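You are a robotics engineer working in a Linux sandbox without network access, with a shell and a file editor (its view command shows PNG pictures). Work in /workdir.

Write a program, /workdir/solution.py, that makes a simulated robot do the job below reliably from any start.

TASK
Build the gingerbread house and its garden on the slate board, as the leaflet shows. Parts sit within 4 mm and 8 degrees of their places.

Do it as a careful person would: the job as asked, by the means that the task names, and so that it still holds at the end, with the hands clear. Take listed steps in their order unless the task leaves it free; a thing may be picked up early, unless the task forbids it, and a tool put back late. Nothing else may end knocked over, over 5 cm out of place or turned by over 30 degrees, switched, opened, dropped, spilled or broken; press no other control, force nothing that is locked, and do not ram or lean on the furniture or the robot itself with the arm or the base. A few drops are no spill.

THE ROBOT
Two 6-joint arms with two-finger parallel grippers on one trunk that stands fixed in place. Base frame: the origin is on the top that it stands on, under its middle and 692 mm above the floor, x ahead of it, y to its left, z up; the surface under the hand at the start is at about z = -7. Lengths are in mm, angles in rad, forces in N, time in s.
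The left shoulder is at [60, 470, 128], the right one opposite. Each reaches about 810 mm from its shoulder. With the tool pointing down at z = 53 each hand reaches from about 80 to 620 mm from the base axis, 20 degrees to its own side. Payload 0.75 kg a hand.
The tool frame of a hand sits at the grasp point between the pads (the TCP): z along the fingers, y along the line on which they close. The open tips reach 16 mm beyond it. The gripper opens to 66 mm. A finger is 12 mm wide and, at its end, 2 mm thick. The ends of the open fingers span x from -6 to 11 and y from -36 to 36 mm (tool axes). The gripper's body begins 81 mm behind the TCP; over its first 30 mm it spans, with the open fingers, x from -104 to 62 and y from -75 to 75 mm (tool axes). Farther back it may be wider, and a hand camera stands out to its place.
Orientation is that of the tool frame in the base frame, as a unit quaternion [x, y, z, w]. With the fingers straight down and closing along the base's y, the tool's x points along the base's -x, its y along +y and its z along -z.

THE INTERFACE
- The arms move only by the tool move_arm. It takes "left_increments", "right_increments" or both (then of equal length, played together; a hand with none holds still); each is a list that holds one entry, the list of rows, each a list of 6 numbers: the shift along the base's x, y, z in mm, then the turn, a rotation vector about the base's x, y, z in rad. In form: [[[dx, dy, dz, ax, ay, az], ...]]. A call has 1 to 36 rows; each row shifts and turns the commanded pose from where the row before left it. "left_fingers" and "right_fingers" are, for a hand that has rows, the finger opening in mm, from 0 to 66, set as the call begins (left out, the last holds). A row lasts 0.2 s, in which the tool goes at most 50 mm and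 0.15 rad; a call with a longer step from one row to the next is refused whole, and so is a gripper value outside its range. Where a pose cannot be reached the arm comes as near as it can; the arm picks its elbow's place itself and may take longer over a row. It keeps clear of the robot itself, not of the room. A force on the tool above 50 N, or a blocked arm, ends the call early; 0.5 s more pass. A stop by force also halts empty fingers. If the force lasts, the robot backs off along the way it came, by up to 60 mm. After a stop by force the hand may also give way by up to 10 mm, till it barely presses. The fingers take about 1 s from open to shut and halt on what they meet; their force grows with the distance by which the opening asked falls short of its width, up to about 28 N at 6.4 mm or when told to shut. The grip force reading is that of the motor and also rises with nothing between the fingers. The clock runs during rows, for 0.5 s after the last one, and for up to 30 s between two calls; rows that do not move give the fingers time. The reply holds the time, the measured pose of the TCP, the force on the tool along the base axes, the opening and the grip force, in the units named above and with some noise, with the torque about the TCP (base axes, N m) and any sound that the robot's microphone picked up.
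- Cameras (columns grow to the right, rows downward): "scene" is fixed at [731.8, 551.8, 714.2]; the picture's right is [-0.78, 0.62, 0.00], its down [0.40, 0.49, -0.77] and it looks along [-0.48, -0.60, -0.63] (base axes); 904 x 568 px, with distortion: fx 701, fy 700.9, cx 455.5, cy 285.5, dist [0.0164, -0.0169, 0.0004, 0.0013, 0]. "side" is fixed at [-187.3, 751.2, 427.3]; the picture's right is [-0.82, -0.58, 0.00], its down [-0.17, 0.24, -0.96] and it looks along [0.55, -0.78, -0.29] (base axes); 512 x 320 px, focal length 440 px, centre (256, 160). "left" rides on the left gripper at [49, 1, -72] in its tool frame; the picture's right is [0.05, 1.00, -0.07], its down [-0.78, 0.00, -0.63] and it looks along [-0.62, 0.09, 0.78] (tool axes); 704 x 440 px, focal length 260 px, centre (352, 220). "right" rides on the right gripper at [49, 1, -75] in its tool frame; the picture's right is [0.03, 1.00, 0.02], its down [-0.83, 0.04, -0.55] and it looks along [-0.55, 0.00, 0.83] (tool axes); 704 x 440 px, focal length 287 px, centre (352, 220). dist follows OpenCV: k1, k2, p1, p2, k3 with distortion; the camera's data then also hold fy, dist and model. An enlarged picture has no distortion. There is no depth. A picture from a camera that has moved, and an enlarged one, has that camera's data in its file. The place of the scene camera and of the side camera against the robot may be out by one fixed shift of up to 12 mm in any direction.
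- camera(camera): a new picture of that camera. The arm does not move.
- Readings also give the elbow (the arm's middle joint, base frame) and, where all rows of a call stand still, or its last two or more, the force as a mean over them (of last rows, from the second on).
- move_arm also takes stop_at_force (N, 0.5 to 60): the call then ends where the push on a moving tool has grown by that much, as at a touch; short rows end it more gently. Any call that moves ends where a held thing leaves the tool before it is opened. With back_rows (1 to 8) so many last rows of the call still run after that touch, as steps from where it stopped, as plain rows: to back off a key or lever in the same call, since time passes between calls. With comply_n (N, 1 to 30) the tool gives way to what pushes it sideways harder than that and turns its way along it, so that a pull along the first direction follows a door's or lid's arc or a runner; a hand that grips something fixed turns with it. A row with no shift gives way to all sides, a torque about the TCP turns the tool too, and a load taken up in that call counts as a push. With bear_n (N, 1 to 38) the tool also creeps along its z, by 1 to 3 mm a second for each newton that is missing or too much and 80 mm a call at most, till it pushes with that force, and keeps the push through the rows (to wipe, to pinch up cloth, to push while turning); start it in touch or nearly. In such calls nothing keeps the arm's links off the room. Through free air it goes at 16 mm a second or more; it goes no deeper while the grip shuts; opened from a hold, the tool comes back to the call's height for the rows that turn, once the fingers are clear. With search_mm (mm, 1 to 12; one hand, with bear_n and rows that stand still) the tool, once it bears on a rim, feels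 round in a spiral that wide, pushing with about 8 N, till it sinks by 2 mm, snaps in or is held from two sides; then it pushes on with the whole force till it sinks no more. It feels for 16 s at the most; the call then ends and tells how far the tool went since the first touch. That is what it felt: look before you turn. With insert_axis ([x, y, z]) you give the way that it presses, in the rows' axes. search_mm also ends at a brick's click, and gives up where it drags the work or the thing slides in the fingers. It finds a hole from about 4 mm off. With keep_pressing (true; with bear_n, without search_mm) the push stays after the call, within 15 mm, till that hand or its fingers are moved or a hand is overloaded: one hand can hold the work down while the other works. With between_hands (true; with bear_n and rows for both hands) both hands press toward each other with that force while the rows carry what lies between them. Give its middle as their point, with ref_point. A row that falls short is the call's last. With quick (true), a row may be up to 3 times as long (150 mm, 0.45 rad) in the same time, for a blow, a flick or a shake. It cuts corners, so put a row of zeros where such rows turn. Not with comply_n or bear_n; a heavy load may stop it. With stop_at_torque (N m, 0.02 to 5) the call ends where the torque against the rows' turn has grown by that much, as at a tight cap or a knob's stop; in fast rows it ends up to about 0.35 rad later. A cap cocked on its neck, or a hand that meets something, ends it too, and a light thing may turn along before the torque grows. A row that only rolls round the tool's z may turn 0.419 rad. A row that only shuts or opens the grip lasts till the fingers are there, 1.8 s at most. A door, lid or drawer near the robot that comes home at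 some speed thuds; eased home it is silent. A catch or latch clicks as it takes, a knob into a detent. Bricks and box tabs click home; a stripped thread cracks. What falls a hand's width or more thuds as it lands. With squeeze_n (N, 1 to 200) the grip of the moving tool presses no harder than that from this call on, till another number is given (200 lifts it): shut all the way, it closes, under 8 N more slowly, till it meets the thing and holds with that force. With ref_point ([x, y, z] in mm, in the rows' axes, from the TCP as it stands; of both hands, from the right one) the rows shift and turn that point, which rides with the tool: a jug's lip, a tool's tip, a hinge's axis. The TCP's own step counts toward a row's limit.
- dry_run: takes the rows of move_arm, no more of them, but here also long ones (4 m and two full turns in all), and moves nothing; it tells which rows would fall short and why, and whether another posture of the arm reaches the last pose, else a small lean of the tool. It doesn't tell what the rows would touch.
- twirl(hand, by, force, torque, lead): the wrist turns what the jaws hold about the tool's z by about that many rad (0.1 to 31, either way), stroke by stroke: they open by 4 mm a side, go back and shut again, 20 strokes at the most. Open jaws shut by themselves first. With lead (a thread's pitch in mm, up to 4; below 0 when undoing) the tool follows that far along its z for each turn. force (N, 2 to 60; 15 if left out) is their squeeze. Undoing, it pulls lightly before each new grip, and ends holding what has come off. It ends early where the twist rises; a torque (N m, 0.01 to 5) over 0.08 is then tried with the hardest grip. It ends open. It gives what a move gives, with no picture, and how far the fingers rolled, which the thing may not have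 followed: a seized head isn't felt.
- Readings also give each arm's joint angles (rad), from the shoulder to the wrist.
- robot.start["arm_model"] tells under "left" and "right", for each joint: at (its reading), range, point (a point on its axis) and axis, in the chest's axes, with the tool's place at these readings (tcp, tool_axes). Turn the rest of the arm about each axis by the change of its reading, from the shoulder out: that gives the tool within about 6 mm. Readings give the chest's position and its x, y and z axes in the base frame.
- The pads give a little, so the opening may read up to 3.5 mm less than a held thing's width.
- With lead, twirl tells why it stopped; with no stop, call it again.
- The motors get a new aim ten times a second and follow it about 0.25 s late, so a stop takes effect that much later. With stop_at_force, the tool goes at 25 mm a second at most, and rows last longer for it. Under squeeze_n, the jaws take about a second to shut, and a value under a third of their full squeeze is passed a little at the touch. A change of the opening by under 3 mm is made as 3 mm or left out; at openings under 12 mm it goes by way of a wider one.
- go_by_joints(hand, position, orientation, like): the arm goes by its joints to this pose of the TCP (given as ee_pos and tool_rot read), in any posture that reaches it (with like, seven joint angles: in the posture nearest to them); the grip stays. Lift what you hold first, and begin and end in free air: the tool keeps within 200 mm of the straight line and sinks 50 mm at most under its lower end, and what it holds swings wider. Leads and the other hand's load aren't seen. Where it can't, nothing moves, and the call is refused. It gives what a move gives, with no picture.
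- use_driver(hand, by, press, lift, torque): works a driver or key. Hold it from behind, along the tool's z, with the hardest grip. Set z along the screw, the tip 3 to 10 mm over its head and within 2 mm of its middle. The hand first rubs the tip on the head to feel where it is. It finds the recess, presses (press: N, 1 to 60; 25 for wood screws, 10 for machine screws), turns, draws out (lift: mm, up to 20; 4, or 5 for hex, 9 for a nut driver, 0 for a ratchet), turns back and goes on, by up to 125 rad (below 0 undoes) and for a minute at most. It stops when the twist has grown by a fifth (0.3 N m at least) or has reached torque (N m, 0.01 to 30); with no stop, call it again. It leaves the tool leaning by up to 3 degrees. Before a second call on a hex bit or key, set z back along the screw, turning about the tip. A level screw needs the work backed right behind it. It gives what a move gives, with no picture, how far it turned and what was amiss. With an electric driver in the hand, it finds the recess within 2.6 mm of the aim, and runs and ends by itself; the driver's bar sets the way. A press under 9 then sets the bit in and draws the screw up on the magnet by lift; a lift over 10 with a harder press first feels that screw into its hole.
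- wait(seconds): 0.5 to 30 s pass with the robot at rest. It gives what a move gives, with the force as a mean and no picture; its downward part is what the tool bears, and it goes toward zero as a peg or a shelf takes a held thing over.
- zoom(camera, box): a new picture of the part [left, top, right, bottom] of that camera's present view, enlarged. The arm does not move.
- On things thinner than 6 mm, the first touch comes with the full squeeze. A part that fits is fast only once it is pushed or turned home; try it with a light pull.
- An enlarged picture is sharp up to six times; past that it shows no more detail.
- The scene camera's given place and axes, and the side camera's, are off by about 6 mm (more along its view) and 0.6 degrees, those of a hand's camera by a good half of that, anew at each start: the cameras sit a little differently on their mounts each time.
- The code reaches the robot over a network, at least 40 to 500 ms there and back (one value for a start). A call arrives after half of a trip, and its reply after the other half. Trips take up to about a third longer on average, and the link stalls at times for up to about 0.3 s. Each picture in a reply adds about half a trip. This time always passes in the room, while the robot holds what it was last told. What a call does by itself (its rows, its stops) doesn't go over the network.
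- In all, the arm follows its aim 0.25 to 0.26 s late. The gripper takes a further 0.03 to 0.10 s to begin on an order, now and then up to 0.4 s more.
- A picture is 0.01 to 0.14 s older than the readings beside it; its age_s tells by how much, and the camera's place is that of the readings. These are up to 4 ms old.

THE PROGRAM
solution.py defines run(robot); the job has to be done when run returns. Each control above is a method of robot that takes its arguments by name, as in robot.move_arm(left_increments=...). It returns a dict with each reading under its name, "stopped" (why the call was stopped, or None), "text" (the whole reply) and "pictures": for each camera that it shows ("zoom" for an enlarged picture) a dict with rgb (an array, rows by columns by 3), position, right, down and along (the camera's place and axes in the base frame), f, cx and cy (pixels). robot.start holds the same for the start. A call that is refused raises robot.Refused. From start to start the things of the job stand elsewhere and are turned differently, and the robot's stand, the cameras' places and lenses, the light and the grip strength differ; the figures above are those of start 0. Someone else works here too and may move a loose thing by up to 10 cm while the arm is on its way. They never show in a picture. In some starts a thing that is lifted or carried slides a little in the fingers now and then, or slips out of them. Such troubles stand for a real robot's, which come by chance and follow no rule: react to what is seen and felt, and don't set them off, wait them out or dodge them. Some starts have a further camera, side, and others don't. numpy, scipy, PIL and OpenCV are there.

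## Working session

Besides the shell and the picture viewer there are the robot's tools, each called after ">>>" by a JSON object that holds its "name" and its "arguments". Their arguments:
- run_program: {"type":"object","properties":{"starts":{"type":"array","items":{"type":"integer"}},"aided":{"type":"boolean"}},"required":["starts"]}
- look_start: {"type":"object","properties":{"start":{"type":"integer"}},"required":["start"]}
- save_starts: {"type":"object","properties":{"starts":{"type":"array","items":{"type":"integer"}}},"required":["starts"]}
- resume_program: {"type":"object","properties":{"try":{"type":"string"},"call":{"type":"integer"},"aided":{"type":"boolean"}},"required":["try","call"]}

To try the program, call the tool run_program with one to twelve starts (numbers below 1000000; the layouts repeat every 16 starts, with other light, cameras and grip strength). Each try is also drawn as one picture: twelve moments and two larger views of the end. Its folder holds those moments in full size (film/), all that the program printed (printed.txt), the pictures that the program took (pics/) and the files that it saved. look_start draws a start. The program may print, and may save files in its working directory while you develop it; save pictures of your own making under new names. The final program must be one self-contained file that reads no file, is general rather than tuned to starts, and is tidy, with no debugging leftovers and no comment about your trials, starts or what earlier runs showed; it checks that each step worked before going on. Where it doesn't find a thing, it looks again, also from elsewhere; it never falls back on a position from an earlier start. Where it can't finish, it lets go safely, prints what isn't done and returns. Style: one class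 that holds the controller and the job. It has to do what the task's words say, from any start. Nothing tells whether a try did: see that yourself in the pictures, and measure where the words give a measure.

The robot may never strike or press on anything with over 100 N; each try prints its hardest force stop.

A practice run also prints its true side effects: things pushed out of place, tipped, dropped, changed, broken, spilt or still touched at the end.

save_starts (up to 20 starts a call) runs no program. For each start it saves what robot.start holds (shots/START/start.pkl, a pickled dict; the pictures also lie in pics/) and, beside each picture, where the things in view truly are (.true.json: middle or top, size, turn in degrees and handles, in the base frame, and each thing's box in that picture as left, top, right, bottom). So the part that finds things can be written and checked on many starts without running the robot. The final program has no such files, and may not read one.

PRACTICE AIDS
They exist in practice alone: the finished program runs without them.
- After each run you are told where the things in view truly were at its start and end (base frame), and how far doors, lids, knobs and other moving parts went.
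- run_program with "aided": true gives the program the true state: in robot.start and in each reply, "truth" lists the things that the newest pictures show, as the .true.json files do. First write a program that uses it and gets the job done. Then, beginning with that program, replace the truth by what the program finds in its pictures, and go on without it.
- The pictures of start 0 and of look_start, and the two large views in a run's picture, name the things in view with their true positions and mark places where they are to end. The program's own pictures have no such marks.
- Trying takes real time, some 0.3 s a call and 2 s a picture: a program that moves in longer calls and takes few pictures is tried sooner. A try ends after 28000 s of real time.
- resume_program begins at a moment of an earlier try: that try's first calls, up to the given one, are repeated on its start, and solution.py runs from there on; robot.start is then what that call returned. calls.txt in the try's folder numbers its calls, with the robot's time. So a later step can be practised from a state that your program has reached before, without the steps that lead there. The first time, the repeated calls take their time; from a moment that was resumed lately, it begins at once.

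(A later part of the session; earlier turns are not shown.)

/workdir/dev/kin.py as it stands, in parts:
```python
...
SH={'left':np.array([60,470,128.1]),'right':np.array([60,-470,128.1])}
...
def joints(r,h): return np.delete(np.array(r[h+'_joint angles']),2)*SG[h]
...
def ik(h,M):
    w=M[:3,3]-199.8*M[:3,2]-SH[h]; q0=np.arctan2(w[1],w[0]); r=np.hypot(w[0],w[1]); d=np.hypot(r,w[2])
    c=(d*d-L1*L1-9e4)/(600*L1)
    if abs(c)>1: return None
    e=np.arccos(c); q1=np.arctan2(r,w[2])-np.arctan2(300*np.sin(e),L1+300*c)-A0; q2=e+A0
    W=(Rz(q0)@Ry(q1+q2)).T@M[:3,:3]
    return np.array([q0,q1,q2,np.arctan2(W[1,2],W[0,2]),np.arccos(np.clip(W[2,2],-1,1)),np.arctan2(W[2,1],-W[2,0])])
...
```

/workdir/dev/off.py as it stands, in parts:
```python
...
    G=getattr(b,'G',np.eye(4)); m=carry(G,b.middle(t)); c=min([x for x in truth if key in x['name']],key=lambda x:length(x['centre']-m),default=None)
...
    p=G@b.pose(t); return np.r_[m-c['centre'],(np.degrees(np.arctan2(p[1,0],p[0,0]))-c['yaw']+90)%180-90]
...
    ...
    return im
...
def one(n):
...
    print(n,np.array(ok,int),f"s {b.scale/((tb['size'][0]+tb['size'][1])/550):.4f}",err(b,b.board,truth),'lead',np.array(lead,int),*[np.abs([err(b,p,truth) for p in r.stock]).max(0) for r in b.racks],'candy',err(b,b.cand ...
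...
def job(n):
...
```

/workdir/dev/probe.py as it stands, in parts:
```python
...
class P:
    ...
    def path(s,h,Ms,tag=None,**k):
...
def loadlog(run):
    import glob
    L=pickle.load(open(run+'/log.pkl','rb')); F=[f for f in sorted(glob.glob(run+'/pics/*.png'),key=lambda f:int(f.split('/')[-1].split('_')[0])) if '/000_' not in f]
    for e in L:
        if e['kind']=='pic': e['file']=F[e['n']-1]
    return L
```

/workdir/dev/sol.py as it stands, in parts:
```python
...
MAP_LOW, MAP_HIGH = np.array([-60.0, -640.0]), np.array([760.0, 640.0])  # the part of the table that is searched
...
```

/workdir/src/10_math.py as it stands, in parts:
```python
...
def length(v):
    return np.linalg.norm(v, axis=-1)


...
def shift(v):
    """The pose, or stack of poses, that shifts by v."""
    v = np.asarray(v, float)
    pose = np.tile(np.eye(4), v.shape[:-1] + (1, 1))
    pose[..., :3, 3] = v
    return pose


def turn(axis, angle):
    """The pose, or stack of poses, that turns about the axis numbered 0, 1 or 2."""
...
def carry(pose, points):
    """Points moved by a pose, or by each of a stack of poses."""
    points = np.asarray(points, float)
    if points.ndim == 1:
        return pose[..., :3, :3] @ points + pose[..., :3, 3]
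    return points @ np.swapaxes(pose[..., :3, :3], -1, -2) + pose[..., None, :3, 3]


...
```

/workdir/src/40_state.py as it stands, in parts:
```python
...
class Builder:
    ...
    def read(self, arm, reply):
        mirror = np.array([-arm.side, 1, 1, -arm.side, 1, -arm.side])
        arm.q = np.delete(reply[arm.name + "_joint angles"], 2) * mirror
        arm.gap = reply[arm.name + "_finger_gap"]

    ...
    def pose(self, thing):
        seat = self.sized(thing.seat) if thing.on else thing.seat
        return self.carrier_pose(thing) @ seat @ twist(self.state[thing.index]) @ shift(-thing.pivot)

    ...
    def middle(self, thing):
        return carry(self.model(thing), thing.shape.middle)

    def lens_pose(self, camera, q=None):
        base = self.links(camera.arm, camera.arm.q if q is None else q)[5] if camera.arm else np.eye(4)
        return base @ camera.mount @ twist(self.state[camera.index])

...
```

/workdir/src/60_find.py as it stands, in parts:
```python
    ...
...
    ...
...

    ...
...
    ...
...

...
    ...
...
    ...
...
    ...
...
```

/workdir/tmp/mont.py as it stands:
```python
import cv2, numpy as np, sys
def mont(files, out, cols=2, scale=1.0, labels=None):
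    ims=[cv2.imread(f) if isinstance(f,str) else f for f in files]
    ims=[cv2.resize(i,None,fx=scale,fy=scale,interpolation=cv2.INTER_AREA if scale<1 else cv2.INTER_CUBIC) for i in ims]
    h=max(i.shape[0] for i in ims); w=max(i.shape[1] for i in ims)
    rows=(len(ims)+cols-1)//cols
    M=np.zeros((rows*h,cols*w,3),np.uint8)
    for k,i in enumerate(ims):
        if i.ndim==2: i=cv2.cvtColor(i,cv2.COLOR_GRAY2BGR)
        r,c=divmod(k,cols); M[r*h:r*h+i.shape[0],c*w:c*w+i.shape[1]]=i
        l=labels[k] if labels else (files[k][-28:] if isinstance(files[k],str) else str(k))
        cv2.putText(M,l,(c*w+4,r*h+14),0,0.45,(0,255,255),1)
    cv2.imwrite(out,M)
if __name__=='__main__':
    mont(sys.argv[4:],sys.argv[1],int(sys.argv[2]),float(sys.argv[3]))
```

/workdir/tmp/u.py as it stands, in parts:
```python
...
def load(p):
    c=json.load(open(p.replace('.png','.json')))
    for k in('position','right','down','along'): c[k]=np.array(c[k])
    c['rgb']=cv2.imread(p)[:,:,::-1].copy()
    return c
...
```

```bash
        data = self.robot.zoom(camera=name, box=[int(round(v)) for v in (*low, *high)])["pictures"]["zoom"]
        return self.develop(camera, data)

    def develop(self, camera, data):
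        rgb = cv2.GaussianBlur(np.asarray(data["rgb"], np.float32), (0, 0), 0.7)
        return Record(camera=camera, rgb=rgb, tones=np.stack([warmth(rgb) / FULL_WARMTH, light(rgb) / FULL_LIGHT], -1),
                      f=data["f"], centre=np.array([data["cx"], data["cy"]]) - 0.5, size=np.array(rgb.shape[1::-1]),
                      q=camera.arm.q if camera.arm else None, stands=self.stands(), pose=self.lens_pose(camera))

    def stands(self):
        return [(arm, arm.q, arm.gap) for arm in self.arms]

    def behind_robot(self, eye, points, stands):
        """Which of the points the arms hide from the eye."""
        hidden = np.zeros(len(points), bool)
        for arm, q, gap in stands:
            back = inverse(self.links(arm, q))
            eyes, ends = carry(back, eye), carry(back, points)
            own = length(eyes[5]) < 110
            for link, planes in LINK_SOLIDS[:5] if own else LINK_SOLIDS:
                hidden |= crosses(planes, eyes[link], ends[link], 5)
            for side, planes in FINGER_SOLIDS:
                hidden |= crosses(planes, eyes[5] - Y * side * gap / 2, ends[5] - Y * side * gap / 2, 1.2 if own else 2.5)
        return hidden

    def first_hits(self, eye, points):
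        """How far behind each point the eye's ray meets a thing (below 0: before it), and its stuff."""
        first, stuff = np.full(len(points), np.inf), np.full(len(points), TABLE)
        for thing in self.things:
            back = inverse(self.model(thing))
            at, met = shape_hits(thing.shape, carry(back, eye), (points - eye) @ back[:3, :3].T)
            first, stuff = np.minimum(at, first), np.where(at < first, met, stuff)
        return (first - 1) * length(points - eye), stuff

    def edge_points(self, thing, eye, samples):
        """Where these samples of the thing's edges show from the eye, and their normals across the view.
        A normal leads out of the thing, or at a crease away from the face that looks upwards."""
        model = self.model(thing)
        point, along, first, second = np.moveaxis(thing.shape.edges[samples] @ model[:3, :3].T / self.scale, 1, 0)
        point = point * self.scale + model[:3, 3]
        view = unit(point - eye)
        crease = dot(first, view) * dot(second, view) > 0
        outward = np.where(crease[:, None], np.sign(first - second)[:, 2:] * (second - first), first + second)
        normal = unit(np.cross(along, view))
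        normal *= np.sign(dot(normal, outward))[:, None]
        bulge = np.where(crease[:, None], unit(first + second), normal) - (first + second) / (1 + dot(first, second))[:, None]
        return point + thing.shape.bevel[samples, None] * self.scale * bulge, normal

    def outlines(self, picture, things, most=140):
        """For each of the things, the samples of its edges that should stand out in the picture."""
        eye, drafts = picture.pose[:3, 3], []
        for thing in things:
            model = self.model(thing)
            point, along, first, second = np.moveaxis(thing.shape.edges, 1, 0)
            view, up = unit(point - carry(inverse(model), eye)), unit(model[2, :3])
            shown = np.array([dot(first, view), dot(second, view)])
            rise = np.array([first @ up, second @ up])
            lit = ((rise > 0.6) & (shown < -0.25)).any(0)
            crease = lit & (shown < -0.2).all(0) & (rise.min(0) < 0.3) & np.isin(thing.shape.stuff, (GINGER, WOOD))
            pixels, depth = project(picture, carry(model, point))
            samples = np.flatnonzero(((shown[0] * shown[1] < 0) | crease) & (np.abs(dot(along, view)) < 0.95)
                                     & in_frame(picture, pixels, depth) & (depth < 2.2 * picture.f))
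            limit = most * (2 + 3 * (len(thing.shape.solids) > 1))
            if len(samples) > limit:
                samples = samples[np.linspace(0, len(samples) - 1, limit).astype(int)]
            if len(samples):
                drafts.append((thing, samples, crease[samples], lit[samples], *self.edge_points(thing, eye, samples)))
        if not drafts:
            return []
        beside = np.concatenate([point + 1.2 * normal * ~crease[:, None] for _, _, crease, _, point, normal in drafts])
        gaps, stuffs = self.first_hits(eye, beside)
        gaps[self.behind_robot(eye, beside, picture.stands)] = -np.inf
        cuts, found = np.cumsum([len(draft[1]) for draft in drafts])[:-1], []
        for (thing, samples, crease, lit, point, normal), gap, behind in zip(drafts, np.split(gaps, cuts), np.split(stuffs, cuts)):
            stuff = thing.shape.stuff[samples]
            step = crease | (lit & (behind == stuff) & (gap > 3) & (stuff != CLIP))
            cues = np.where(step, BRIGHTER, CUES[stuff, behind])
            kept = (cues != NO_CUE) & (gap > np.where(stuff == CLIP, 2, -2))
            if kept.sum() >= 4:
                found.append(Record(thing=thing, picture=picture, samples=samples[kept], cues=cues[kept],
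                                    points=point[kept], normals=normal[kept]))
        return found

    def linearise(self, track):
        """Works out how the track's points move across their normals, in pixels, as the state changes."""
        picture = track.picture
        track.pixels, depth = project(picture, track.points)
        flat = (track.normals @ picture.pose[:3, :3])[:, :2]
        track.across, track.grain = unit(flat), picture.f / depth
        gain = track.normals * (track.grain / length(flat))[:, None]
        track.rows = np.c_[gain, np.cross(track.points, gain), dot(gain, track.points)]
        track.motion = self.thing_motion(track.thing) - self.lens_motion(picture)
        track.state = self.state

    def fuse(self, pictures, things):
        """Fits the state to the things' outlines in the pictures. Each thing is left with the count of its
        edge samples that should show and the share that did; things that don't match are left out."""
        for picture in pictures:
            picture.pose = self.lens_pose(picture.camera, picture.q)
        tracks = [track for picture in pictures for track in self.outlines(picture, things)]
        prior = self.state
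        for thing in things:
            thing.shown, thing.matched = 0, 0.0
        while tracks:
            covariance = self.settle_tracks(pictures, tracks)
            for thing in things:
                hits = [track.hits for track in tracks if track.thing is thing]
                if hits:
                    thing.shown, thing.matched = sum(map(len, hits)), np.concatenate(hits).mean()
            sound = [track for track in tracks if track.thing.matched > 0.4]
            if len(sound) == len(tracks):
                self.covariance = covariance
                break
            tracks, self.state = sound, prior
        for picture in pictures:
            picture.pose = self.lens_pose(picture.camera, picture.q)
        return tracks

    def settle_tracks(self, pictures, tracks):
        """Draws the outlines onto the edges near them, with an ever narrower reach."""
        prior = self.state
        for round_, breadth in enumerate(np.geomspace(1.3, 0.06, 9)):
            for picture in pictures if round_ % 3 == 0 else ():
                picture.pose = self.lens_pose(picture.camera, picture.q)
            for track in tracks:
                if round_ % 3 == 0:
                    track.points, track.normals = self.edge_points(track.thing, track.picture.pose[:3, 3], track.samples)
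                    self.linearise(track)
                    doubt = track.motion @ self.covariance @ track.motion.T
                    track.doubt = np.minimum(np.sqrt(np.abs(dot(track.rows @ doubt, track.rows))), 16)
                    track.noise = np.hypot(0.45, 0.15 * track.grain)
                    reach = (2.2 * breadth * track.doubt + 3 * track.noise).max() + 1
                    track.where, track.fit = edge_candidates(track.picture, track.pixels, track.across, track.cues, reach)
                width = np.hypot(1.5 * track.noise, breadth * track.doubt)
                expected = track.rows @ (track.motion @ (self.state - track.state))
                votes = track.fit * np.exp(-0.5 * ((track.where - expected[:, None]) / width[:, None]) ** 2)
                total = votes.sum(1)
                track.offsets, track.hits = dot(votes, track.where) / (total + 1e-12), total > 0.12
                track.weights = total / (total + 0.15) * (1.5 / width) ** 2 / (1 + len(total) / 40)
            self.state, covariance = self.correct(prior, tracks)
        return covariance

    def outline_scores(self, tracks, motions, width):
        """For each rigid motion of the tracks' outlines, the summed contrast across them."""
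        total = np.zeros(len(motions))
        for track in tracks:
            picture = track.picture
            reach = np.maximum(width, 1.3 * length(track.points - picture.pose[:3, 3]) / picture.f)[:, None]
            lens = np.c_[np.eye(3)[:, :2] * picture.f, np.r_[picture.centre, 1]] @ inverse(picture.pose)[:3]
            views = (lens @ motions).astype(np.float32).reshape(-1, 4)
            pixels = []
            for points in (track.points - reach * track.normals, track.points + reach * track.normals):
                seen = (views @ np.c_[points, np.ones(len(points))].T.astype(np.float32)).reshape(len(motions), 3, -1)
                pixels.append(np.moveaxis(seen[:, :2] / np.maximum(seen[:, 2:], 1), 1, -1))
            total += contrast(picture, *pixels, track.cues).sum(1)
        return total

    def search(self, things, pictures, frame, spread, count=1200):
        """The rigid motion of the things, within about this spread along and about the frame's axes, that
        lays their outlines best on the pictures; and the mean contrast there."""
        tracks = [track for picture in pictures for track in self.outlines(picture, things, 25 + 60 // len(things))]
        if not tracks:
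            return np.eye(4), 0.0
        tries = self.random.uniform(-1, 1, (count, 6)) * spread
        tries[0] = 0
        for width, share in ((3.0, 0.15), (2.2, 0.08), (1.5, 0.04), (1.0, 0.02), (0.7, 0)):
            scores = self.outline_scores(tracks, frame @ twist(tries) @ inverse(frame), width)
            best = tries[np.argsort(-scores)[:10]]
            tries = np.r_[best, np.repeat(best, 18, 0) + self.random.normal(size=(180, 6)) * spread * share]
        return frame @ twist(best[0]) @ inverse(frame), scores.max() / sum(len(track.cues) for track in tracks)

E
cat > src/60_find.py <<'E'
    # ----------------------------------------------------------------------------------------- finding

    def find_board(self, pictures):
        """Finds the board by its clips, and fits the arms' and cameras' errors to where they show."""
        clips = self.board.shape.clips
        matches = [match_clips(picture, clips, self.table + SLAB + 6) for picture in pictures]
        matches = [match for match in matches if match]
        groups = [[b for b in matches if abs(a.place - b.place) < 130 and abs(np.angle(a.factor / b.factor)) < 0.4]
                  for a in matches]
        matches = max(groups, key=lambda group: sum(len(match.found) for match in group), default=[])
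        if sum(len(match.found) for match in matches) < 10:
            return False
        place, factor = np.mean([(match.place, match.factor) for match in matches], 0)
        self.put(self.board, shift((place.real, place.imag, self.table)) @ turn(2, np.angle(factor)),
                 ON_TABLE * (8, 8, 1, 1, 1, 4))
        prior = self.state
        for tolerance in (100, 30, 10, 5, 3, 3):
            tracks = []
            for match in matches:
                picture = match.picture
                picture.pose = self.lens_pose(picture.camera, picture.q)
                points = np.repeat(carry(self.model(self.board), clips[match.found]), 2, 0)
                axes = np.tile(picture.pose[:3, :2].T, (len(match.found), 1))
                track = Record(thing=self.board, picture=picture, points=points,
                               normals=unit(np.cross(axes, points - picture.pose[:3, 3])))
                self.linearise(track)
                track.offsets = dot(np.repeat(match.pixels, 2, 0) - track.pixels, track.across)
                track.weights = 0.25 / (1 + (track.offsets / tolerance) ** 2)
                tracks.append(track)
            self.state, covariance = self.correct(prior, tracks)
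        self.covariance = covariance
        self.fuse_each([match.picture for match in matches], [self.board])
        for picture in pictures:
            picture.pose = self.lens_pose(picture.camera, picture.q)
        return True

    def fuse_each(self, pictures, things):
        """Fuses pictures that were taken at different stands of the arms."""
        for picture in pictures:
            self.fuse([picture], things)
            for arm in self.arms:
                self.forget(arm.index[24:], JOINT_NOISE)

    def unhidden(self, picture):
        """A mask, eight times coarser than the picture, of where no arm is in the way."""
        if not hasattr(picture, "clear"):
            pixels = np.stack(np.meshgrid(*(np.arange(0, n + 8, 8) for n in picture.size)), -1)
            rays = np.insert((pixels - picture.centre) / picture.f, 2, 1, axis=-1).reshape(-1, 3)
            hidden = self.behind_robot(picture.pose[:3, 3], carry(picture.pose, 3000 * rays), picture.stands)
            picture.clear = ~ndimage.binary_dilation(hidden.reshape(pixels.shape[:2]))
        return picture.clear

    def level_map(self, pictures, images, cell, height):
        """The mean of the images over a level grid at this height, from those pictures that see it."""
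        points, total, count = map_points(cell, self.table + height), 0.1, 0.4
        for picture, image in zip(pictures, images):
            pixels, depth = project(picture, points)
            seen = in_frame(picture, pixels, depth, 1) & pick(self.unhidden(picture), pixels / 8)
            total, count = total + seen * pick(image, pixels), count + seen
        return (total / count).astype(np.float32)

    def likely_poses(self, layers, cell, reach, turns, count):
        """The level poses at which templates fit their maps best. Each layer is a map and a function that
        gives the signed distance of points (x, y) from the thing's section at that height."""
        span = np.arange(-(reach // cell), reach // cell + 1) * cell
        grid = np.stack(np.meshgrid(span, span, indexing="ij"), -1)
        scores = []
        for yaw in turns:
            score = 0
            for image, section in layers:
                distance = section(grid @ turn(2, yaw)[:2, :2])
                inside, around = distance <= 0, (distance > 3) & (distance < 18)
                kernel = inside / max(inside.sum(), 1) - 0.6 * around / around.sum()
                score = score + cv2.filter2D(image, -1, kernel.astype(np.float32), borderType=cv2.BORDER_CONSTANT)
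            scores.append(score / len(layers))
        scores = np.array(scores)
        peaks = np.argwhere((scores == ndimage.maximum_filter(scores, (5, 9, 9), mode="wrap")) & (scores > 0.25))
        peaks = peaks[np.argsort(-scores[tuple(peaks.T)])[:count]]
        return [(scores[k, i, j], shift((*(MAP_LOW + (i * cell, j * cell)), self.table)) @ turn(2, turns[k]))
                for k, i, j in peaks]

    def find_rack(self, rack, pictures):
        """Finds a rack as a brown oblong of its size; whatever stands in it moves with it."""
        half = rack.shape.high[:2] * self.scale
        images = [cv2.morphologyEx(brownness(picture, 0.3), cv2.MORPH_CLOSE, np.ones((7, 7))) for picture in pictures]
        layers = [(self.level_map(pictures, images, 5, height * self.scale) ** 2, lambda xy: (np.abs(xy) - half).max(-1))
                  for height in (3, RACK_TOP)]
        before = self.pose(rack) if self.riders(rack) else None
        others = [self.middle(other) for other in self.racks if other is not rack and self.knows(other)]
        results = []
        for fit, pose in self.likely_poses(layers, 5, 175, np.arange(36) * np.pi / 36, 8):
            if any(length(pose[:3, 3] - other) < 110 for other in others) or len(results) == 3:
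                continue
            if before is not None and pose[:3, 0] @ before[:3, 0] < 0:
                pose = pose @ turn(2, np.pi)
            self.put(rack, pose, ON_TABLE)
            motion, score = self.search([rack] + self.riders(rack), self.best_views(pictures, rack, 5), pose,
                                        (16, 16, 0, 0, 0, 0.1), 800)
            results.append((score + fit, score, motion @ pose))
        _, score, pose = max(results, key=lambda result: result[0], default=(0, 0, before))
        if pose is not None:
            self.put(rack, pose, ON_TABLE * (0.3, 0.3, 1, 1, 1, 0.4))
        return score > 0.2

    def knows(self, thing):
        return any(other is thing for other in self.things)

    def best_views(self, pictures, thing, count):
        """Those of the pictures that show the most of the thing."""
        points = carry(self.model(thing), self.random.uniform(thing.shape.low, thing.shape.high, (60, 3)))

        def worth(picture):
            pixels, depth = project(picture, points)
            seen = in_frame(picture, pixels, depth) & pick(self.unhidden(picture), pixels / 8)
            return (seen * np.minimum(picture.f / np.maximum(depth, 50), 1.5)).mean()
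        return [picture for picture in sorted(pictures, key=worth, reverse=True)[:count] if worth(picture) > 0.1]

    def read_rack(self, rack, parts, pictures):
        """Works out which of the parts stands in which slot of the rack, and where along it. Gives the
        lead of that reading over the next best one."""
        slots = [self.pose(rack) @ self.sized(shift((0, y, RACK_FLOOR))) for y in rack.shape.slots]
        kinds = sorted({part.kind for part in parts})
        standing_in = {}
        for _ in range(3):
            scores, poses = np.zeros((len(slots), len(parts))), {}
            for (i, base), kind in itertools.product(enumerate(slots), kinds):
                things, self.trial.shape = self.things, self.shapes[kind]
                self.things = [thing for thing in things if thing is not standing_in.get(i)
                               and (standing_in or thing.on is not rack)]
                self.put(self.trial, base, np.zeros(6))
                tracks = [track for picture in pictures for track in self.outlines(picture, [self.trial], 400)]
                self.things = things
                offsets = np.arange(-30, 30.1, 0.75)
                tries = base @ shift(np.outer(offsets, X))
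                fits = self.outline_scores(tracks, tries @ inverse(base), 1.3) - 0.25 * np.abs(offsets)
                poses[i, kind] = tries[fits.argmax()]
                scores[i, [part.kind == kind for part in parts]] = fits.max() - 0.35 * sum(len(t.cues) for t in tracks)
            rows, columns = linear_sum_assignment(-scores)
            settled = all(i in standing_in and standing_in[i].kind == parts[j].kind for i, j in zip(rows, columns))
            standing_in = {i: parts[j] for i, j in zip(rows, columns)}
            for i, part in standing_in.items():
                self.put(part, poses[i, part.kind], IN_SLOT, on=rack)
            if settled:
                break
        return min(scores[i, j] + scores[k, m] - scores[i, m] - scores[k, j] for (i, j), (k, m)
                   in itertools.combinations(zip(rows, columns), 2) if parts[j].kind != parts[m].kind)

    def find_candy(self, pictures):
        """Finds the candy stick as a strip of red and white stripes."""
        candy, half = self.candy, np.array([62, 5]) * self.scale
        images = [stripiness(picture) for picture in pictures]
        results = []
        for lift in (0, 8, 18, 28):
            layer = self.level_map(pictures, images, 4, lift + CANDY_RADIUS), lambda xy: (np.abs(xy) - half).max(-1)
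            results += [(fit, shift(lift * Z) @ pose)
                        for fit, pose in self.likely_poses([layer], 4, 88, np.arange(36) * np.pi / 36, 1)]
        if not results:
            return False
        pose, pivot = max(results, key=lambda result: result[0])[1], candy.shape.middle * self.scale
        self.put(candy, pose, LYING, pivot=pivot)
        views = self.best_views(pictures, candy, 6)
        motion, score = self.search([candy], views, pose @ shift(pivot), (10, 5, 5, 0, 0.18, 0.08))
        self.put(candy, motion @ pose, LYING * (1, 0.5, 1, 0, 1, 1), pivot=pivot)
        self.fuse_each(views, [candy])
        return score > 0.35

    def map_room(self, pictures):
        """Maps whatever else stands on the table. Space counts as free where the cameras see through it to
        the bare table or to a known thing; what is left over unexplained ground is in the way."""
        ground = map_points(ROOM_CELL, self.table)
        heights = (np.arange(60) + 0.5) * ROOM_CELL
        if self.vacant is None:
            self.vacant = np.zeros(ground.shape[:2] + heights.shape, np.float32)
        for picture in pictures:
            through = np.where(bare_table(picture), np.float32(np.inf), np.float32(0))
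            for thing in self.things:
                pixels, depth = project(picture, carry(self.model(thing), thing.shape.edges[::3, 0]))
                if depth.min() > 30:
                    patch = np.zeros(through.shape, np.uint8)
                    cv2.fillConvexPoly(patch, cv2.convexHull(pixels.astype(np.int32)), 1)
                    through = np.maximum(through, cv2.dilate(patch, np.ones((9, 9))) * np.float32(depth.max()))
            i, j, k = np.nonzero(self.vacant < 2)
            pixels, depth = project(picture, ground[i, j] + np.outer(heights[k], Z))
            seen = in_frame(picture, pixels, depth, 1) & pick(self.unhidden(picture), pixels / 8)
            self.vacant[i, j, k] += seen * np.where(depth < pick(through, pixels), 1, -0.2)
        filled = self.vacant < 0.3
        for thing in self.things:
            local = carry(inverse(self.model(thing)), ground + Z * (self.middle(thing)[2] - self.table))
            filled[(np.maximum(thing.shape.low - local, local - thing.shape.high) < 14).all(-1)] = False
        footing = ndimage.binary_opening(filled[..., 1] & filled[..., 2], np.ones((3, 3)))
        filled &= ndimage.binary_dilation(footing, iterations=2)[..., None] & (self.vacant < 0)
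        filled = ndimage.binary_opening(filled, np.ones((2, 2, 2)))
        rooted = ndimage.binary_propagation(filled & (heights < 40), mask=ndimage.binary_dilation(filled, iterations=2))
        self.skyline = ((filled & rooted) * heights).max(-1)
        self.room = ndimage.distance_transform_edt(heights > self.skyline[..., None]) * ROOM_CELL - ROOM_CELL / 2

E
sed -i 's/^JOINT_NOISE = /ROOM_CELL = 8.0\nJOINT_NOISE = /; s/        self.board = self.candy = self.room = self.vacant = None/        self.room = self.vacant = None\n        self.board, self.candy, self.trial = map(self.add_thing, ("board", "candy stick", "fence"))\n        self.racks = [self.add_thing("wide rack"), self.add_thing("narrow rack")]\n        for rack in self.racks:\n            rack.stock = [self.add_thing(kind) for kind in rack.shape.contents]\n        self.parts = self.racks[0].stock + self.racks[1].stock + [self.candy]/; s/self.things, self.racks, self.parts = \[\], \[\], \[\]/self.things = []  # those whose places are known/' src/40_state.py
cat > build.sh <<'E'
#!/bin/sh
cat /workdir/src/*.py > /workdir/dev/sol.py
E
chmod +x build.sh; ./build.sh
cat > dev/off.py <<'E'
"""offline replay of the survey probes"""
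import os; os.environ['OPENBLAS_NUM_THREADS']='1'
import sys,glob,time,pickle; sys.path[:0]=['/workdir/dev','/workdir/tmp']
from sol import *
import probe,u
from mont import mont
cv2.setNumThreads(1)
np.set_printoptions(precision=1,suppress=True,linewidth=200)
def setup(n):
    run=sorted(glob.glob(f'/workdir/runs/0[01][09]_start{n}'))[-1]; L=probe.loadlog(run)
    st=dict(L[0]['r']); st['pictures']={c:u.load(f'{run}/pics/000_{c}.png') for c in('scene','left','right')}
    b=Builder(Record(start=st)); P={}; truth={}
    for e in L:
        if e['kind']!='pic': continue
        for a in b.arms: b.read(a,e['r'])
        for t in e['truth']: truth[t['name'],tuple(np.round(np.array(t['centre'])/15))]=t
        if e['tag']!='scene': P.setdefault(e['tag'],[]).append(b.develop(b.cameras[e['cam']],u.load(e['file'])))
    return b,P,list(truth.values())
def err(b,t,truth):
    key={'board':'slate board','wide rack':'wide biscuit','narrow rack':'narrow biscuit'}.get(t.kind,t.kind)
    m=b.middle(t); c=min([x for x in truth if key in x['name']],key=lambda x:length(x['centre']-m),default=None)
    if c is None: return np.full(4,np.nan)
    p=b.pose(t); return np.r_[m-c['centre'],(np.degrees(np.arctan2(p[1,0],p[0,0]))-c['yaw']+90)%180-90]
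def draw(b,pic,things=None,k=2,tracks=None):
    im=cv2.resize(pic.rgb[:,:,::-1],None,fx=k,fy=k,interpolation=cv2.INTER_CUBIC).clip(0,255).astype(np.uint8)
    for t in b.outlines(pic,things or b.things) if tracks is None else [t for t in tracks if t.picture is pic]:
        t.points,t.normals=b.edge_points(t.thing,pic.pose[:3,3],t.samples); b.linearise(t); w,f=edge_candidates(pic,t.pixels,t.across,t.cues,3)
        ok=(f*np.exp(-.5*(w/(1.5*np.hypot(.45,.15*t.grain))[:,None])**2)).sum(1)>.12
        for p,o in zip(t.pixels,ok): cv2.circle(im,tuple(np.round((p+.5)*k*16-8).astype(int).tolist()),12,(0,255,0) if o else (255,0,255),-1,cv2.LINE_AA,4)
    return im
def one(n):
    t0=time.time(); b,P,truth=setup(n); S=P['survey']+P['scenefull']; T=[time.time()-t0]; out=[]
    ok=b.find_board(S); T.append(time.time()-t0)
    tb=[t for t in truth if t['name']=='slate board'][0]
    out.append(f"{n} board {ok} {err(b,b.board,truth)} s {b.scale/((tb['size'][0]+tb['size'][1])/550):.4f} table {b.table-tb['foot_top_z'][0]:.1f}")
    for r in b.racks: out.append(f"rack {b.find_rack(r,S)} {err(b,r,truth)}")
    T.append(time.time()-t0)
    for r in b.racks:
        V=b.best_views(P['rack'],r,4); b.fuse_each(V,[r]); lead=b.read_rack(r,r.stock,V); b.fuse_each(V,[r]+r.stock)
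        out.append(f"lead {lead:.0f} {np.abs([err(b,p,truth) for p in r.stock]).max(0)}")
    T.append(time.time()-t0)
    for p in S: p.pose=b.lens_pose(p.camera,p.q)
    out.append(f"candy {b.find_candy(S)} {err(b,b.candy,truth) if b.knows(b.candy) else ''}"); T.append(time.time()-t0)
    b.map_room(S); T.append(time.time()-t0)
    print(' | '.join(out),np.diff([0]+T) if len(sys.argv)==2 else '',flush=True)
    return b,P,truth
def job(n):
    b,P,truth=one(n); b.robot=None; pickle.dump((b,{k:[p.pose for p in v] for k,v in P.items()}),open(f'/workdir/tmp/st{n}.pkl','wb'))
def restore(n):
    _,P,truth=setup(n); b,poses=pickle.load(open(f'/workdir/tmp/st{n}.pkl','rb'))
    for k in P:
        for p,m in zip(P[k],poses[k]): p.pose=m
    return b,P,truth
if __name__=='__main__':
    import multiprocessing as mp
    mp.Pool(2).map(job,[int(a) for a in sys.argv[1:]] or range(96,112),1)
E
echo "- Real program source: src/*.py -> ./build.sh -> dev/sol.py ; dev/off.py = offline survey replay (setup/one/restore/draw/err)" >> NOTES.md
python3 dev/off.py 108
```

```text
108 board True [-3.2 -3.2  1.7 -0.4] s 0.9973 table 0.8 | rack True [nan nan nan nan] | rack True [-5.7 -5.1  0.9 -0.6] | lead 395 [4.9 8.4 3.8 1.2] | lead 36 [6.5 4.6 3.5 0.7] | candy True [-6.9 -2.3 -0.9 -0. ] [0.9 0.8 1.3 2.4 1.2 1.9]
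```

```bash
cd /workdir && python3 - <<'E'
s=open('dev/off.py').read()
s=s.replace("""    m=b.middle(t); c=min""","""    G=getattr(b,'G',np.eye(4)); m=carry(G,b.middle(t)); c=min""").replace("p=b.pose(t); return np.r_","p=G@b.pose(t); return np.r_")
i=s.index("def one(n)"); j=s.index("def job(n)")
s=s[:i]+'''def align(b,truth):
    b.G=np.eye(4); ts=[t for t in b.things if 'rack' not in t.kind]
    for _ in range(2):
        A=np.array([carry(b.G,b.middle(t)) for t in ts]); E=np.array([err(b,t,truth)[:3] for t in ts]); ok=length(E)<20; A=A[ok]; B=A-E[ok]
        R=np.eye(4); R[:3,:3]=Rotation.align_vectors(B-B.mean(0),A-A.mean(0))[0].as_matrix(); b.G=shift(B.mean(0))@R@shift(-A.mean(0))@b.G
def one(n):
    t0=time.time(); b,P,truth=setup(n); S=P['survey']+P['scenefull']
    ok=[b.find_board(S)]+[b.find_rack(r,S) for r in b.racks]; lead=[]
    tb=[t for t in truth if t['name']=='slate board'][0]
    b.fuse_each(S,b.things)
    for p in P['rack']: p.pose=b.lens_pose(p.camera,p.q)
    for r in b.racks:
        V=b.best_views(P['rack'],r,4); b.fuse_each(V,[r,b.board]); lead.append(b.read_rack(r,r.stock,V)); b.fuse_each(V,[r]+r.stock)
    for p in S: p.pose=b.lens_pose(p.camera,p.q)
    ok.append(b.find_candy(S)); b.map_room(S); align(b,truth)
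    print(n,np.array(ok,int),f"s {b.scale/((tb['size'][0]+tb['size'][1])/550):.4f}",err(b,b.board,truth),'lead',np.array(lead,int),*[np.abs([err(b,p,truth) for p in r.stock]).max(0) for r in b.racks],'candy',err(b,b.candy,truth) if b.knows(b.candy) else '',f'{time.time()-t0:.0f}s',flush=True)
    return b,P,truth
'''+s[j:]
open('dev/off.py','w').write(s)
E
python3 dev/off.py
cat > tmp/maps.py <<'E'
import sys; sys.path.insert(0,'/workdir/dev')
from off import *
ims=[]
for n in range(96,112):
    b,_=pickle.load(open(f'/workdir/tmp/st{n}.pkl','rb')); run=sorted(glob.glob(f'/workdir/runs/0[01][09]_start{n}'))[-1]
    truth={(t['name'],round(t['centre'][0]/15)):t for e in pickle.load(open(run+'/log.pkl','rb')) if e['kind']=='pic' for t in e['truth']}
    im=cv2.applyColorMap((b.skyline/480*255).astype(np.uint8),cv2.COLORMAP_TURBO); im=cv2.resize(im,None,fx=2.8,fy=2.8,interpolation=0)
    for t in truth.values():
        p=carry(shift(t['centre'])@turn(2,np.radians(t['yaw'])),np.array([(-1,-1,0),(1,-1,0),(1,1,0),(-1,1,0)])*t['size']/2)
        uv=((p[:,:2]-MAP_LOW)/8*2.8+1.4)[:,::-1].astype(np.int32); cv2.polylines(im,[uv],True,(255,255,255))
        if not any(k in t['name'] for k in('ginger','slate','rack','stick')): cv2.putText(im,str(int(t['foot_top_z'][1])),tuple(uv.min(0).tolist()),0,.4,(255,255,255))
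    ims.append(im)
mont(ims,'/workdir/tmp/a.png',4,1,[str(n) for n in range(96,112)])
E
python3 tmp/maps.py
```

```text
96 [1 1 1 1] s 0.9994 [ 0.1  0.   0.1 -0.4] lead [249  12] [0.5 0.4 0.6 0.5] [0.7 0.6 0.4 0.8] candy [ 0.7 -0.3  0.6 -0.2] 9s
97 [1 1 1 1] s 1.0032 [ 0.1  0.7 -0.3  0.2] lead [201  64] [0.6 1.2 0.6 0.6] [0.8 0.7 1.7 0.3] candy [ 1.  -0.1 -5.4 -1.8] 9s
98 [1 1 1 1] s 0.9997 [-0.2  0.1  0.7 -0.2] lead [350 124] [0.6 0.7 1.  0.4] [0.6 0.7 1.2 0.7] candy [-1.7 -0.2 -2.1  0.5] 8s
99 [1 1 1 1] s 0.9972 [-0.5  0.   0.7  0.4] lead [297  74] [0.5 0.9 0.5 0.5] [0.8 0.8 1.4 0.7] candy [ 1.2 -0.3 -2.9  0.8] 9s
100 [1 1 1 1] s 1.0018 [ 0.3  0.5 -0.1 -0.2] lead [299  60] [0.4 1.4 0.5 0.4] [1.  1.1 1.2 0.3] candy [-0.6 -2.3 -3.4 -1. ] 8s
101 [1 1 1 1] s 0.9922 [-0.3  0.   0.7  0.2] lead [225   7] [0.9 2.1 0.6 0.1] [1.4 1.5 0.4 0.2] candy [1.2 1.7 0.6 0.5] 9s
102 [1 1 1 1] s 0.9971 [-0.  -0.2  0.   0.1] lead [170  57] [0.8 1.4 0.2 0.1] [0.2 1.1 0.7 0.6] candy [-0.   1.2  0.5  0.1] 8s
103 [1 1 1 1] s 0.9993 [-0.1 -0.   1.7  0.2] lead [212 121] [0.6 0.5 1.4 0.6] [0.6 0.7 1.8 0.3] candy [-1.6 -1.3 -4.1 -0.2] 8s
104 [1 1 1 1] s 0.9990 [0.6 0.5 0.2 0.4] lead [185 116] [0.4 0.4 0.4 0.5] [0.6 0.4 0.5 0.7] candy [-0.5 -2.1  0.  -0.5] 9s
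105 [1 1 1 1] s 1.0013 [-0.4 -0.1 -0.2  0.4] lead [302  98] [0.5 1.3 0.6 0.5] [0.8 1.  0.4 0.6] candy [ 0.4 -1.   0.6 -0. ] 8s
106 [1 1 1 1] s 0.9976 [ 0.   0.2  0.9 -0.2] lead [275  61] [0.7 0.5 0.3 0.6] [0.8 0.8 1.1 1.3] candy [ 1.3  0.6 -0.8  0.1] 8s
107 [1 1 1 1] s 1.0018 [ 0.4 -0.  -0.1  0.5] lead [142  83] [0.2 0.7 0.7 0.1] [0.6 0.9 1.3 0.8] candy [-0.3  1.5  4.6  0.1] 8s
108 [1 1 1 1] s 0.9970 [ 0.9  0.3  0.1 -0.1] lead [56 39] [2.6 1.4 0.5 0.9] [0.7 1.2 0.4 0.5] candy [ 0.3  1.2  0.6 -0. ] 9s
109 [1 1 1 1] s 0.9993 [ 0.1  0.7 -0.7  0.2] lead [ 57 164] [0.5 1.  0.7 0.6] [0.8 0.9 0.9 0.1] candy [-0.2 -1.   2.1 -0. ] 8s
110 [1 1 1 1] s 0.9961 [ 0.5  0.3 -0.1  0.1] lead [221  47] [0.9 1.  0.6 0.6] [0.8 1.1 1.3 0.5] candy [-1.1 -1.4 -4.   0.5] 8s
111 [1 1 1 1] s 0.9939 [0.9 0.2 0.4 0.2] lead [466  23] [1.3 2.  0.5 0.2] [0.9 1.8 0.6 0.5] candy [ 0.9  1.4 -1.   1.4] 8s
```

View /workdir/tmp/a.png

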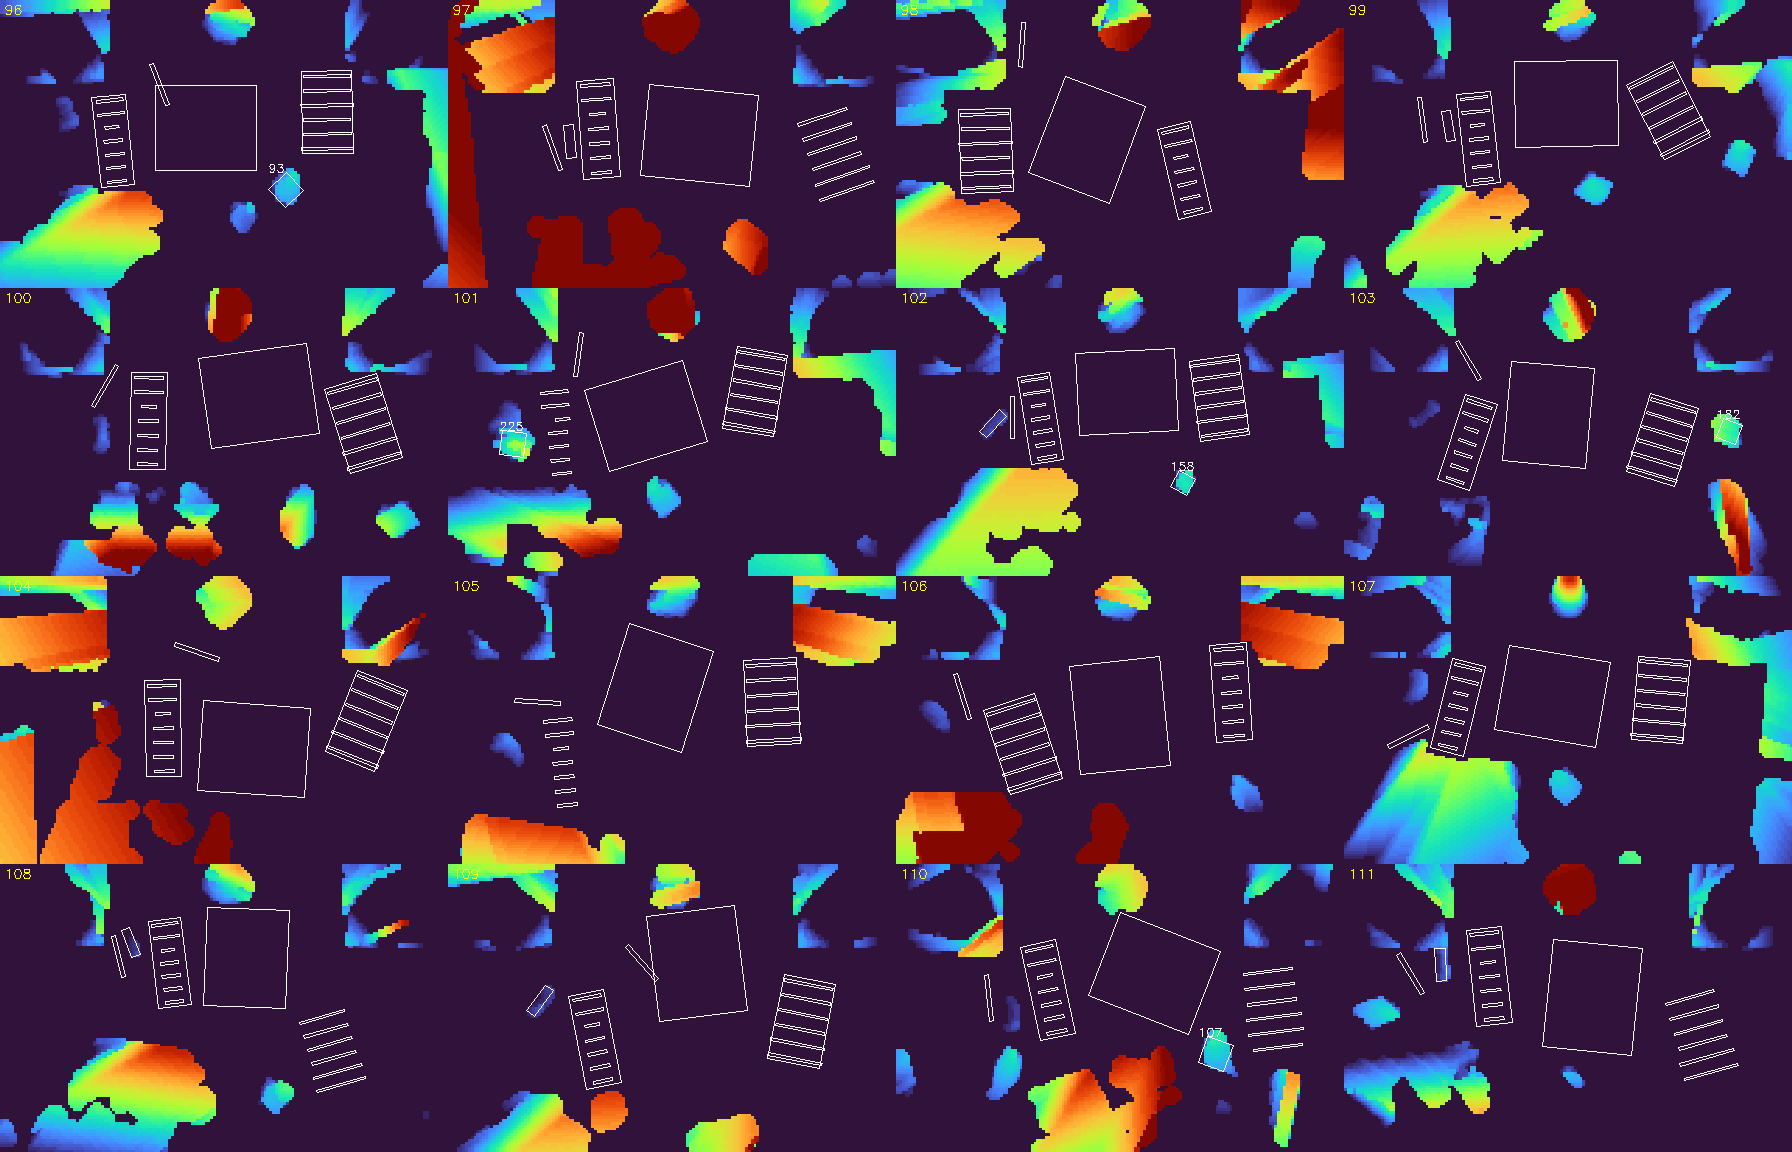

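```bash
cd /workdir
python3 - <<'E'
import sys,glob; sys.path[:0]=['dev','tmp']
from probe import *; from u import *
np.set_printoptions(precision=1,suppress=True,linewidth=200)
c=load('shots/0/pics/000_scene.png')
for uv in((601,262),(606,232),(640,140),(688,2)):
    d=c['along']+c['right']*(uv[0]-c['cx'])/c['f']+c['down']*(uv[1]-c['cy'])/c['f']; print(c['position']-d*c['position'][1]/d[1],end=' ')
print()
for run in ['runs/005_start6','runs/005_start11','runs/006_start11']+sorted(glob.glob('runs/010*'))[:2]:
    L=[e for e in pickle.load(open(run+'/log.pkl','rb')) if e['kind']=='move']
    for h in SH:
        D=[]
        for a,b in zip(L,L[1:]):
            qa,qb=ik(h,a['cmd'][h]),ik(h,b['cmd'][h]); D.append(np.r_[qb-qa,joints(b['r'],h)-qb]*1000)
        D=np.array(D); o=[]
        for j in range(6):
            m=abs(D[:,j])>(60 if j==1 else 25); up=D[m&(D[:,j]>0),6+j]; dn=D[m&(D[:,j]<0),6+j]
            o.append(f"{np.median(up):5.1f}/{np.median(dn):5.1f}~{np.std(np.r_[up-np.median(up),dn-np.median(dn)]):.1f}" if len(up) and len(dn) else ' '*15)
        print(run[-8:],h[0],' | '.join(o))
L=[e for e in pickle.load(open('runs/006_start11/log.pkl','rb')) if e['kind']=='move']
h='right'
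for a,b in list(zip(L,L[1:]))[2:16]:
    qa,qb=ik(h,a['cmd'][h]),ik(h,b['cmd'][h]); print(b['tag'],'dcmd',(qb-qa)*1000,'dq',(joints(b['r'],h)-joints(a['r'],h))*1000,'err',(joints(b['r'],h)-qb)*1000)
E
```

```text
[-7.4  0.  32.6] [-7.6  0.  91. ] [-51.6   0.  233.9] [-101.3    0.   418.5] 
5_start6 l   2.3/  6.9~4.9 |   5.6/ 22.4~15.1 | -10.2/-21.9~23.0 | -15.9/-10.9~11.2 |  12.3/  8.8~16.7 |   4.6/  4.6~11.8
5_start6 r  -8.1/ -3.8~5.7 |  21.0/ 25.0~13.1 | -24.2/-41.2~19.2 |   4.4/ 19.0~15.7 |  52.5/ 31.7~21.6 | -14.7/ -4.9~14.9
_start11 l   2.7/  6.3~6.4 |  -3.6/ 20.5~21.9 | -27.3/ -6.6~38.4 | -20.5/ -3.9~13.8 |  11.8/ 27.0~30.1 |  -0.1/  0.4~15.8
_start11 r  -8.6/ -4.2~3.9 |   2.6/ 40.7~14.7 | -29.5/-14.6~21.0 |   6.0/ 17.5~11.1 |   2.1/ 36.9~21.6 | -11.1/ -9.9~11.6
_start11 l   2.7/  6.9~0.9 |  30.2/ 21.7~30.8 | -27.1/-28.1~47.0 |  -6.2/ -5.6~0.0 |  39.4/ 47.5~20.1 |   3.5/ 47.6~1.0
_start11 r  -4.9/ -0.9~2.5 |   7.4/ 27.9~12.7 | -22.8/-12.9~10.4 |   3.4/ 13.4~2.4 |  21.2/ 28.5~4.9 | -17.3/ -1.9~4.3
start108 l  -3.5/  1.7~4.9 |   1.5/ 38.3~6.4 | -36.6/ -6.2~8.1 |  -4.9/ 10.2~3.2 |   4.6/ 28.1~4.6 |   4.9/ -9.1~8.8
start108 r  -5.7/  0.5~4.2 |   4.2/ 25.3~8.5 | -43.6/-26.4~9.0 | -11.2/  2.4~3.8 |  21.6/ 45.6~5.6 |   5.1/ -6.9~10.5
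start109 l  -5.5/  1.7~3.6 |   2.5/ 29.6~5.3 | -32.6/-18.2~3.3 |  -8.1/ 11.2~3.8 |  16.1/ 31.5~2.6 |   3.9/ -4.1~8.5
start109 r  -1.7/  3.5~5.0 |   9.2/ 34.3~5.0 | -50.6/-33.4~5.7 | -11.2/  6.5~3.3 |  25.1/ 43.1~4.3 |   7.1/ -1.7~10.1
None dcmd [  -0.6  106.7  192.7   -0.2 -299.4    0. ] dq [   2.   73.  197.    1. -297.  -10.] err [ -6.4 -10.7 -19.9   6.8  30.5 -11.4]
servo dcmd [  4.8  17.3  22.4  -5.4 -40.1   8.5] dq [  3.  11.  28.  -3. -44.   5.] err [ -8.2 -17.  -14.3   9.2  26.6 -14.9]
servo dcmd [ 2.4  9.2  0.4 -3.5 -4.5  4.5] dq [ 0. 12.  1. -2. -3.  0.] err [-10.5 -14.2 -13.7  10.8  28.1 -19.3]
servo dcmd [ 2.1  0.5 -1.1 -1.2 -1.5  4.2] dq [ 2.  2.  0. -2.  0.  3.] err [-10.7 -12.7 -12.6  10.   29.7 -20.5]
servo dcmd [ 1.3 -2.6 -0.3  0.  -2.2  1.6] dq [ 3.  0.  0. -3. -4.  6.] err [ -8.9 -10.1 -12.3   7.   27.8 -16.1]
None dcmd [   0.    58.    43.9    0.5 -101.9   -0.9] dq [  2.  54.  37.   0. -96.   0.] err [ -6.9 -14.1 -19.2   6.5  33.8 -15.2]
servo dcmd [-3.5 -0.4  6.2  1.8 -4.  -2. ] dq [ 0.  0.  9.  0. -3.  0.] err [ -3.5 -13.7 -16.4   4.7  34.7 -13.2]
servo dcmd [-2.8 -0.9 -0.5  1.3  0.5 -1.1] dq [-7.  0.  0.  7. -2. -4.] err [ -7.6 -12.7 -15.9  10.4  32.2 -16.1]
None dcmd [0. 0. 0. 0. 0. 0.] dq [ 2.  0.  3. -4. -4.  5.] err [ -5.6 -12.7 -12.9   6.4  28.2 -11.1]
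None dcmd [  0.  -88.9 -73.3  -1.1 162.2   2. ] dq [  0. -67. -61.  -3. 156.   0.] err [ -5.6   9.2  -0.6   4.4  22.1 -13. ]
None dcmd [   0.  -124.2 -312.7   -1.1  436.8    4.1] dq [   0. -111. -321.    0.  431.    9.] err [-5.6 22.3 -8.9  5.6 16.3 -8.1]
None dcmd [  427.4   790.1 -1014.2  -475.9    26.3   140.2] dq [  429.   775. -1016.  -468.    23.   129.] err [ -4.    7.3 -10.7  13.4  13.  -19.3]
None dcmd [-158.7   84.9 -219.9  426.3  170.3 -843.8] dq [-155.  106. -260.  417.  199. -827.] err [ -0.3  28.4 -50.8   4.1  41.7  -2.5]
None dcmd [-268.7 -874.9 1234.1   49.5 -196.5  703.5] dq [-271. -876. 1259.   49. -213.  696.] err [ -2.6  27.3 -25.9   3.6  25.3 -10.1]
```

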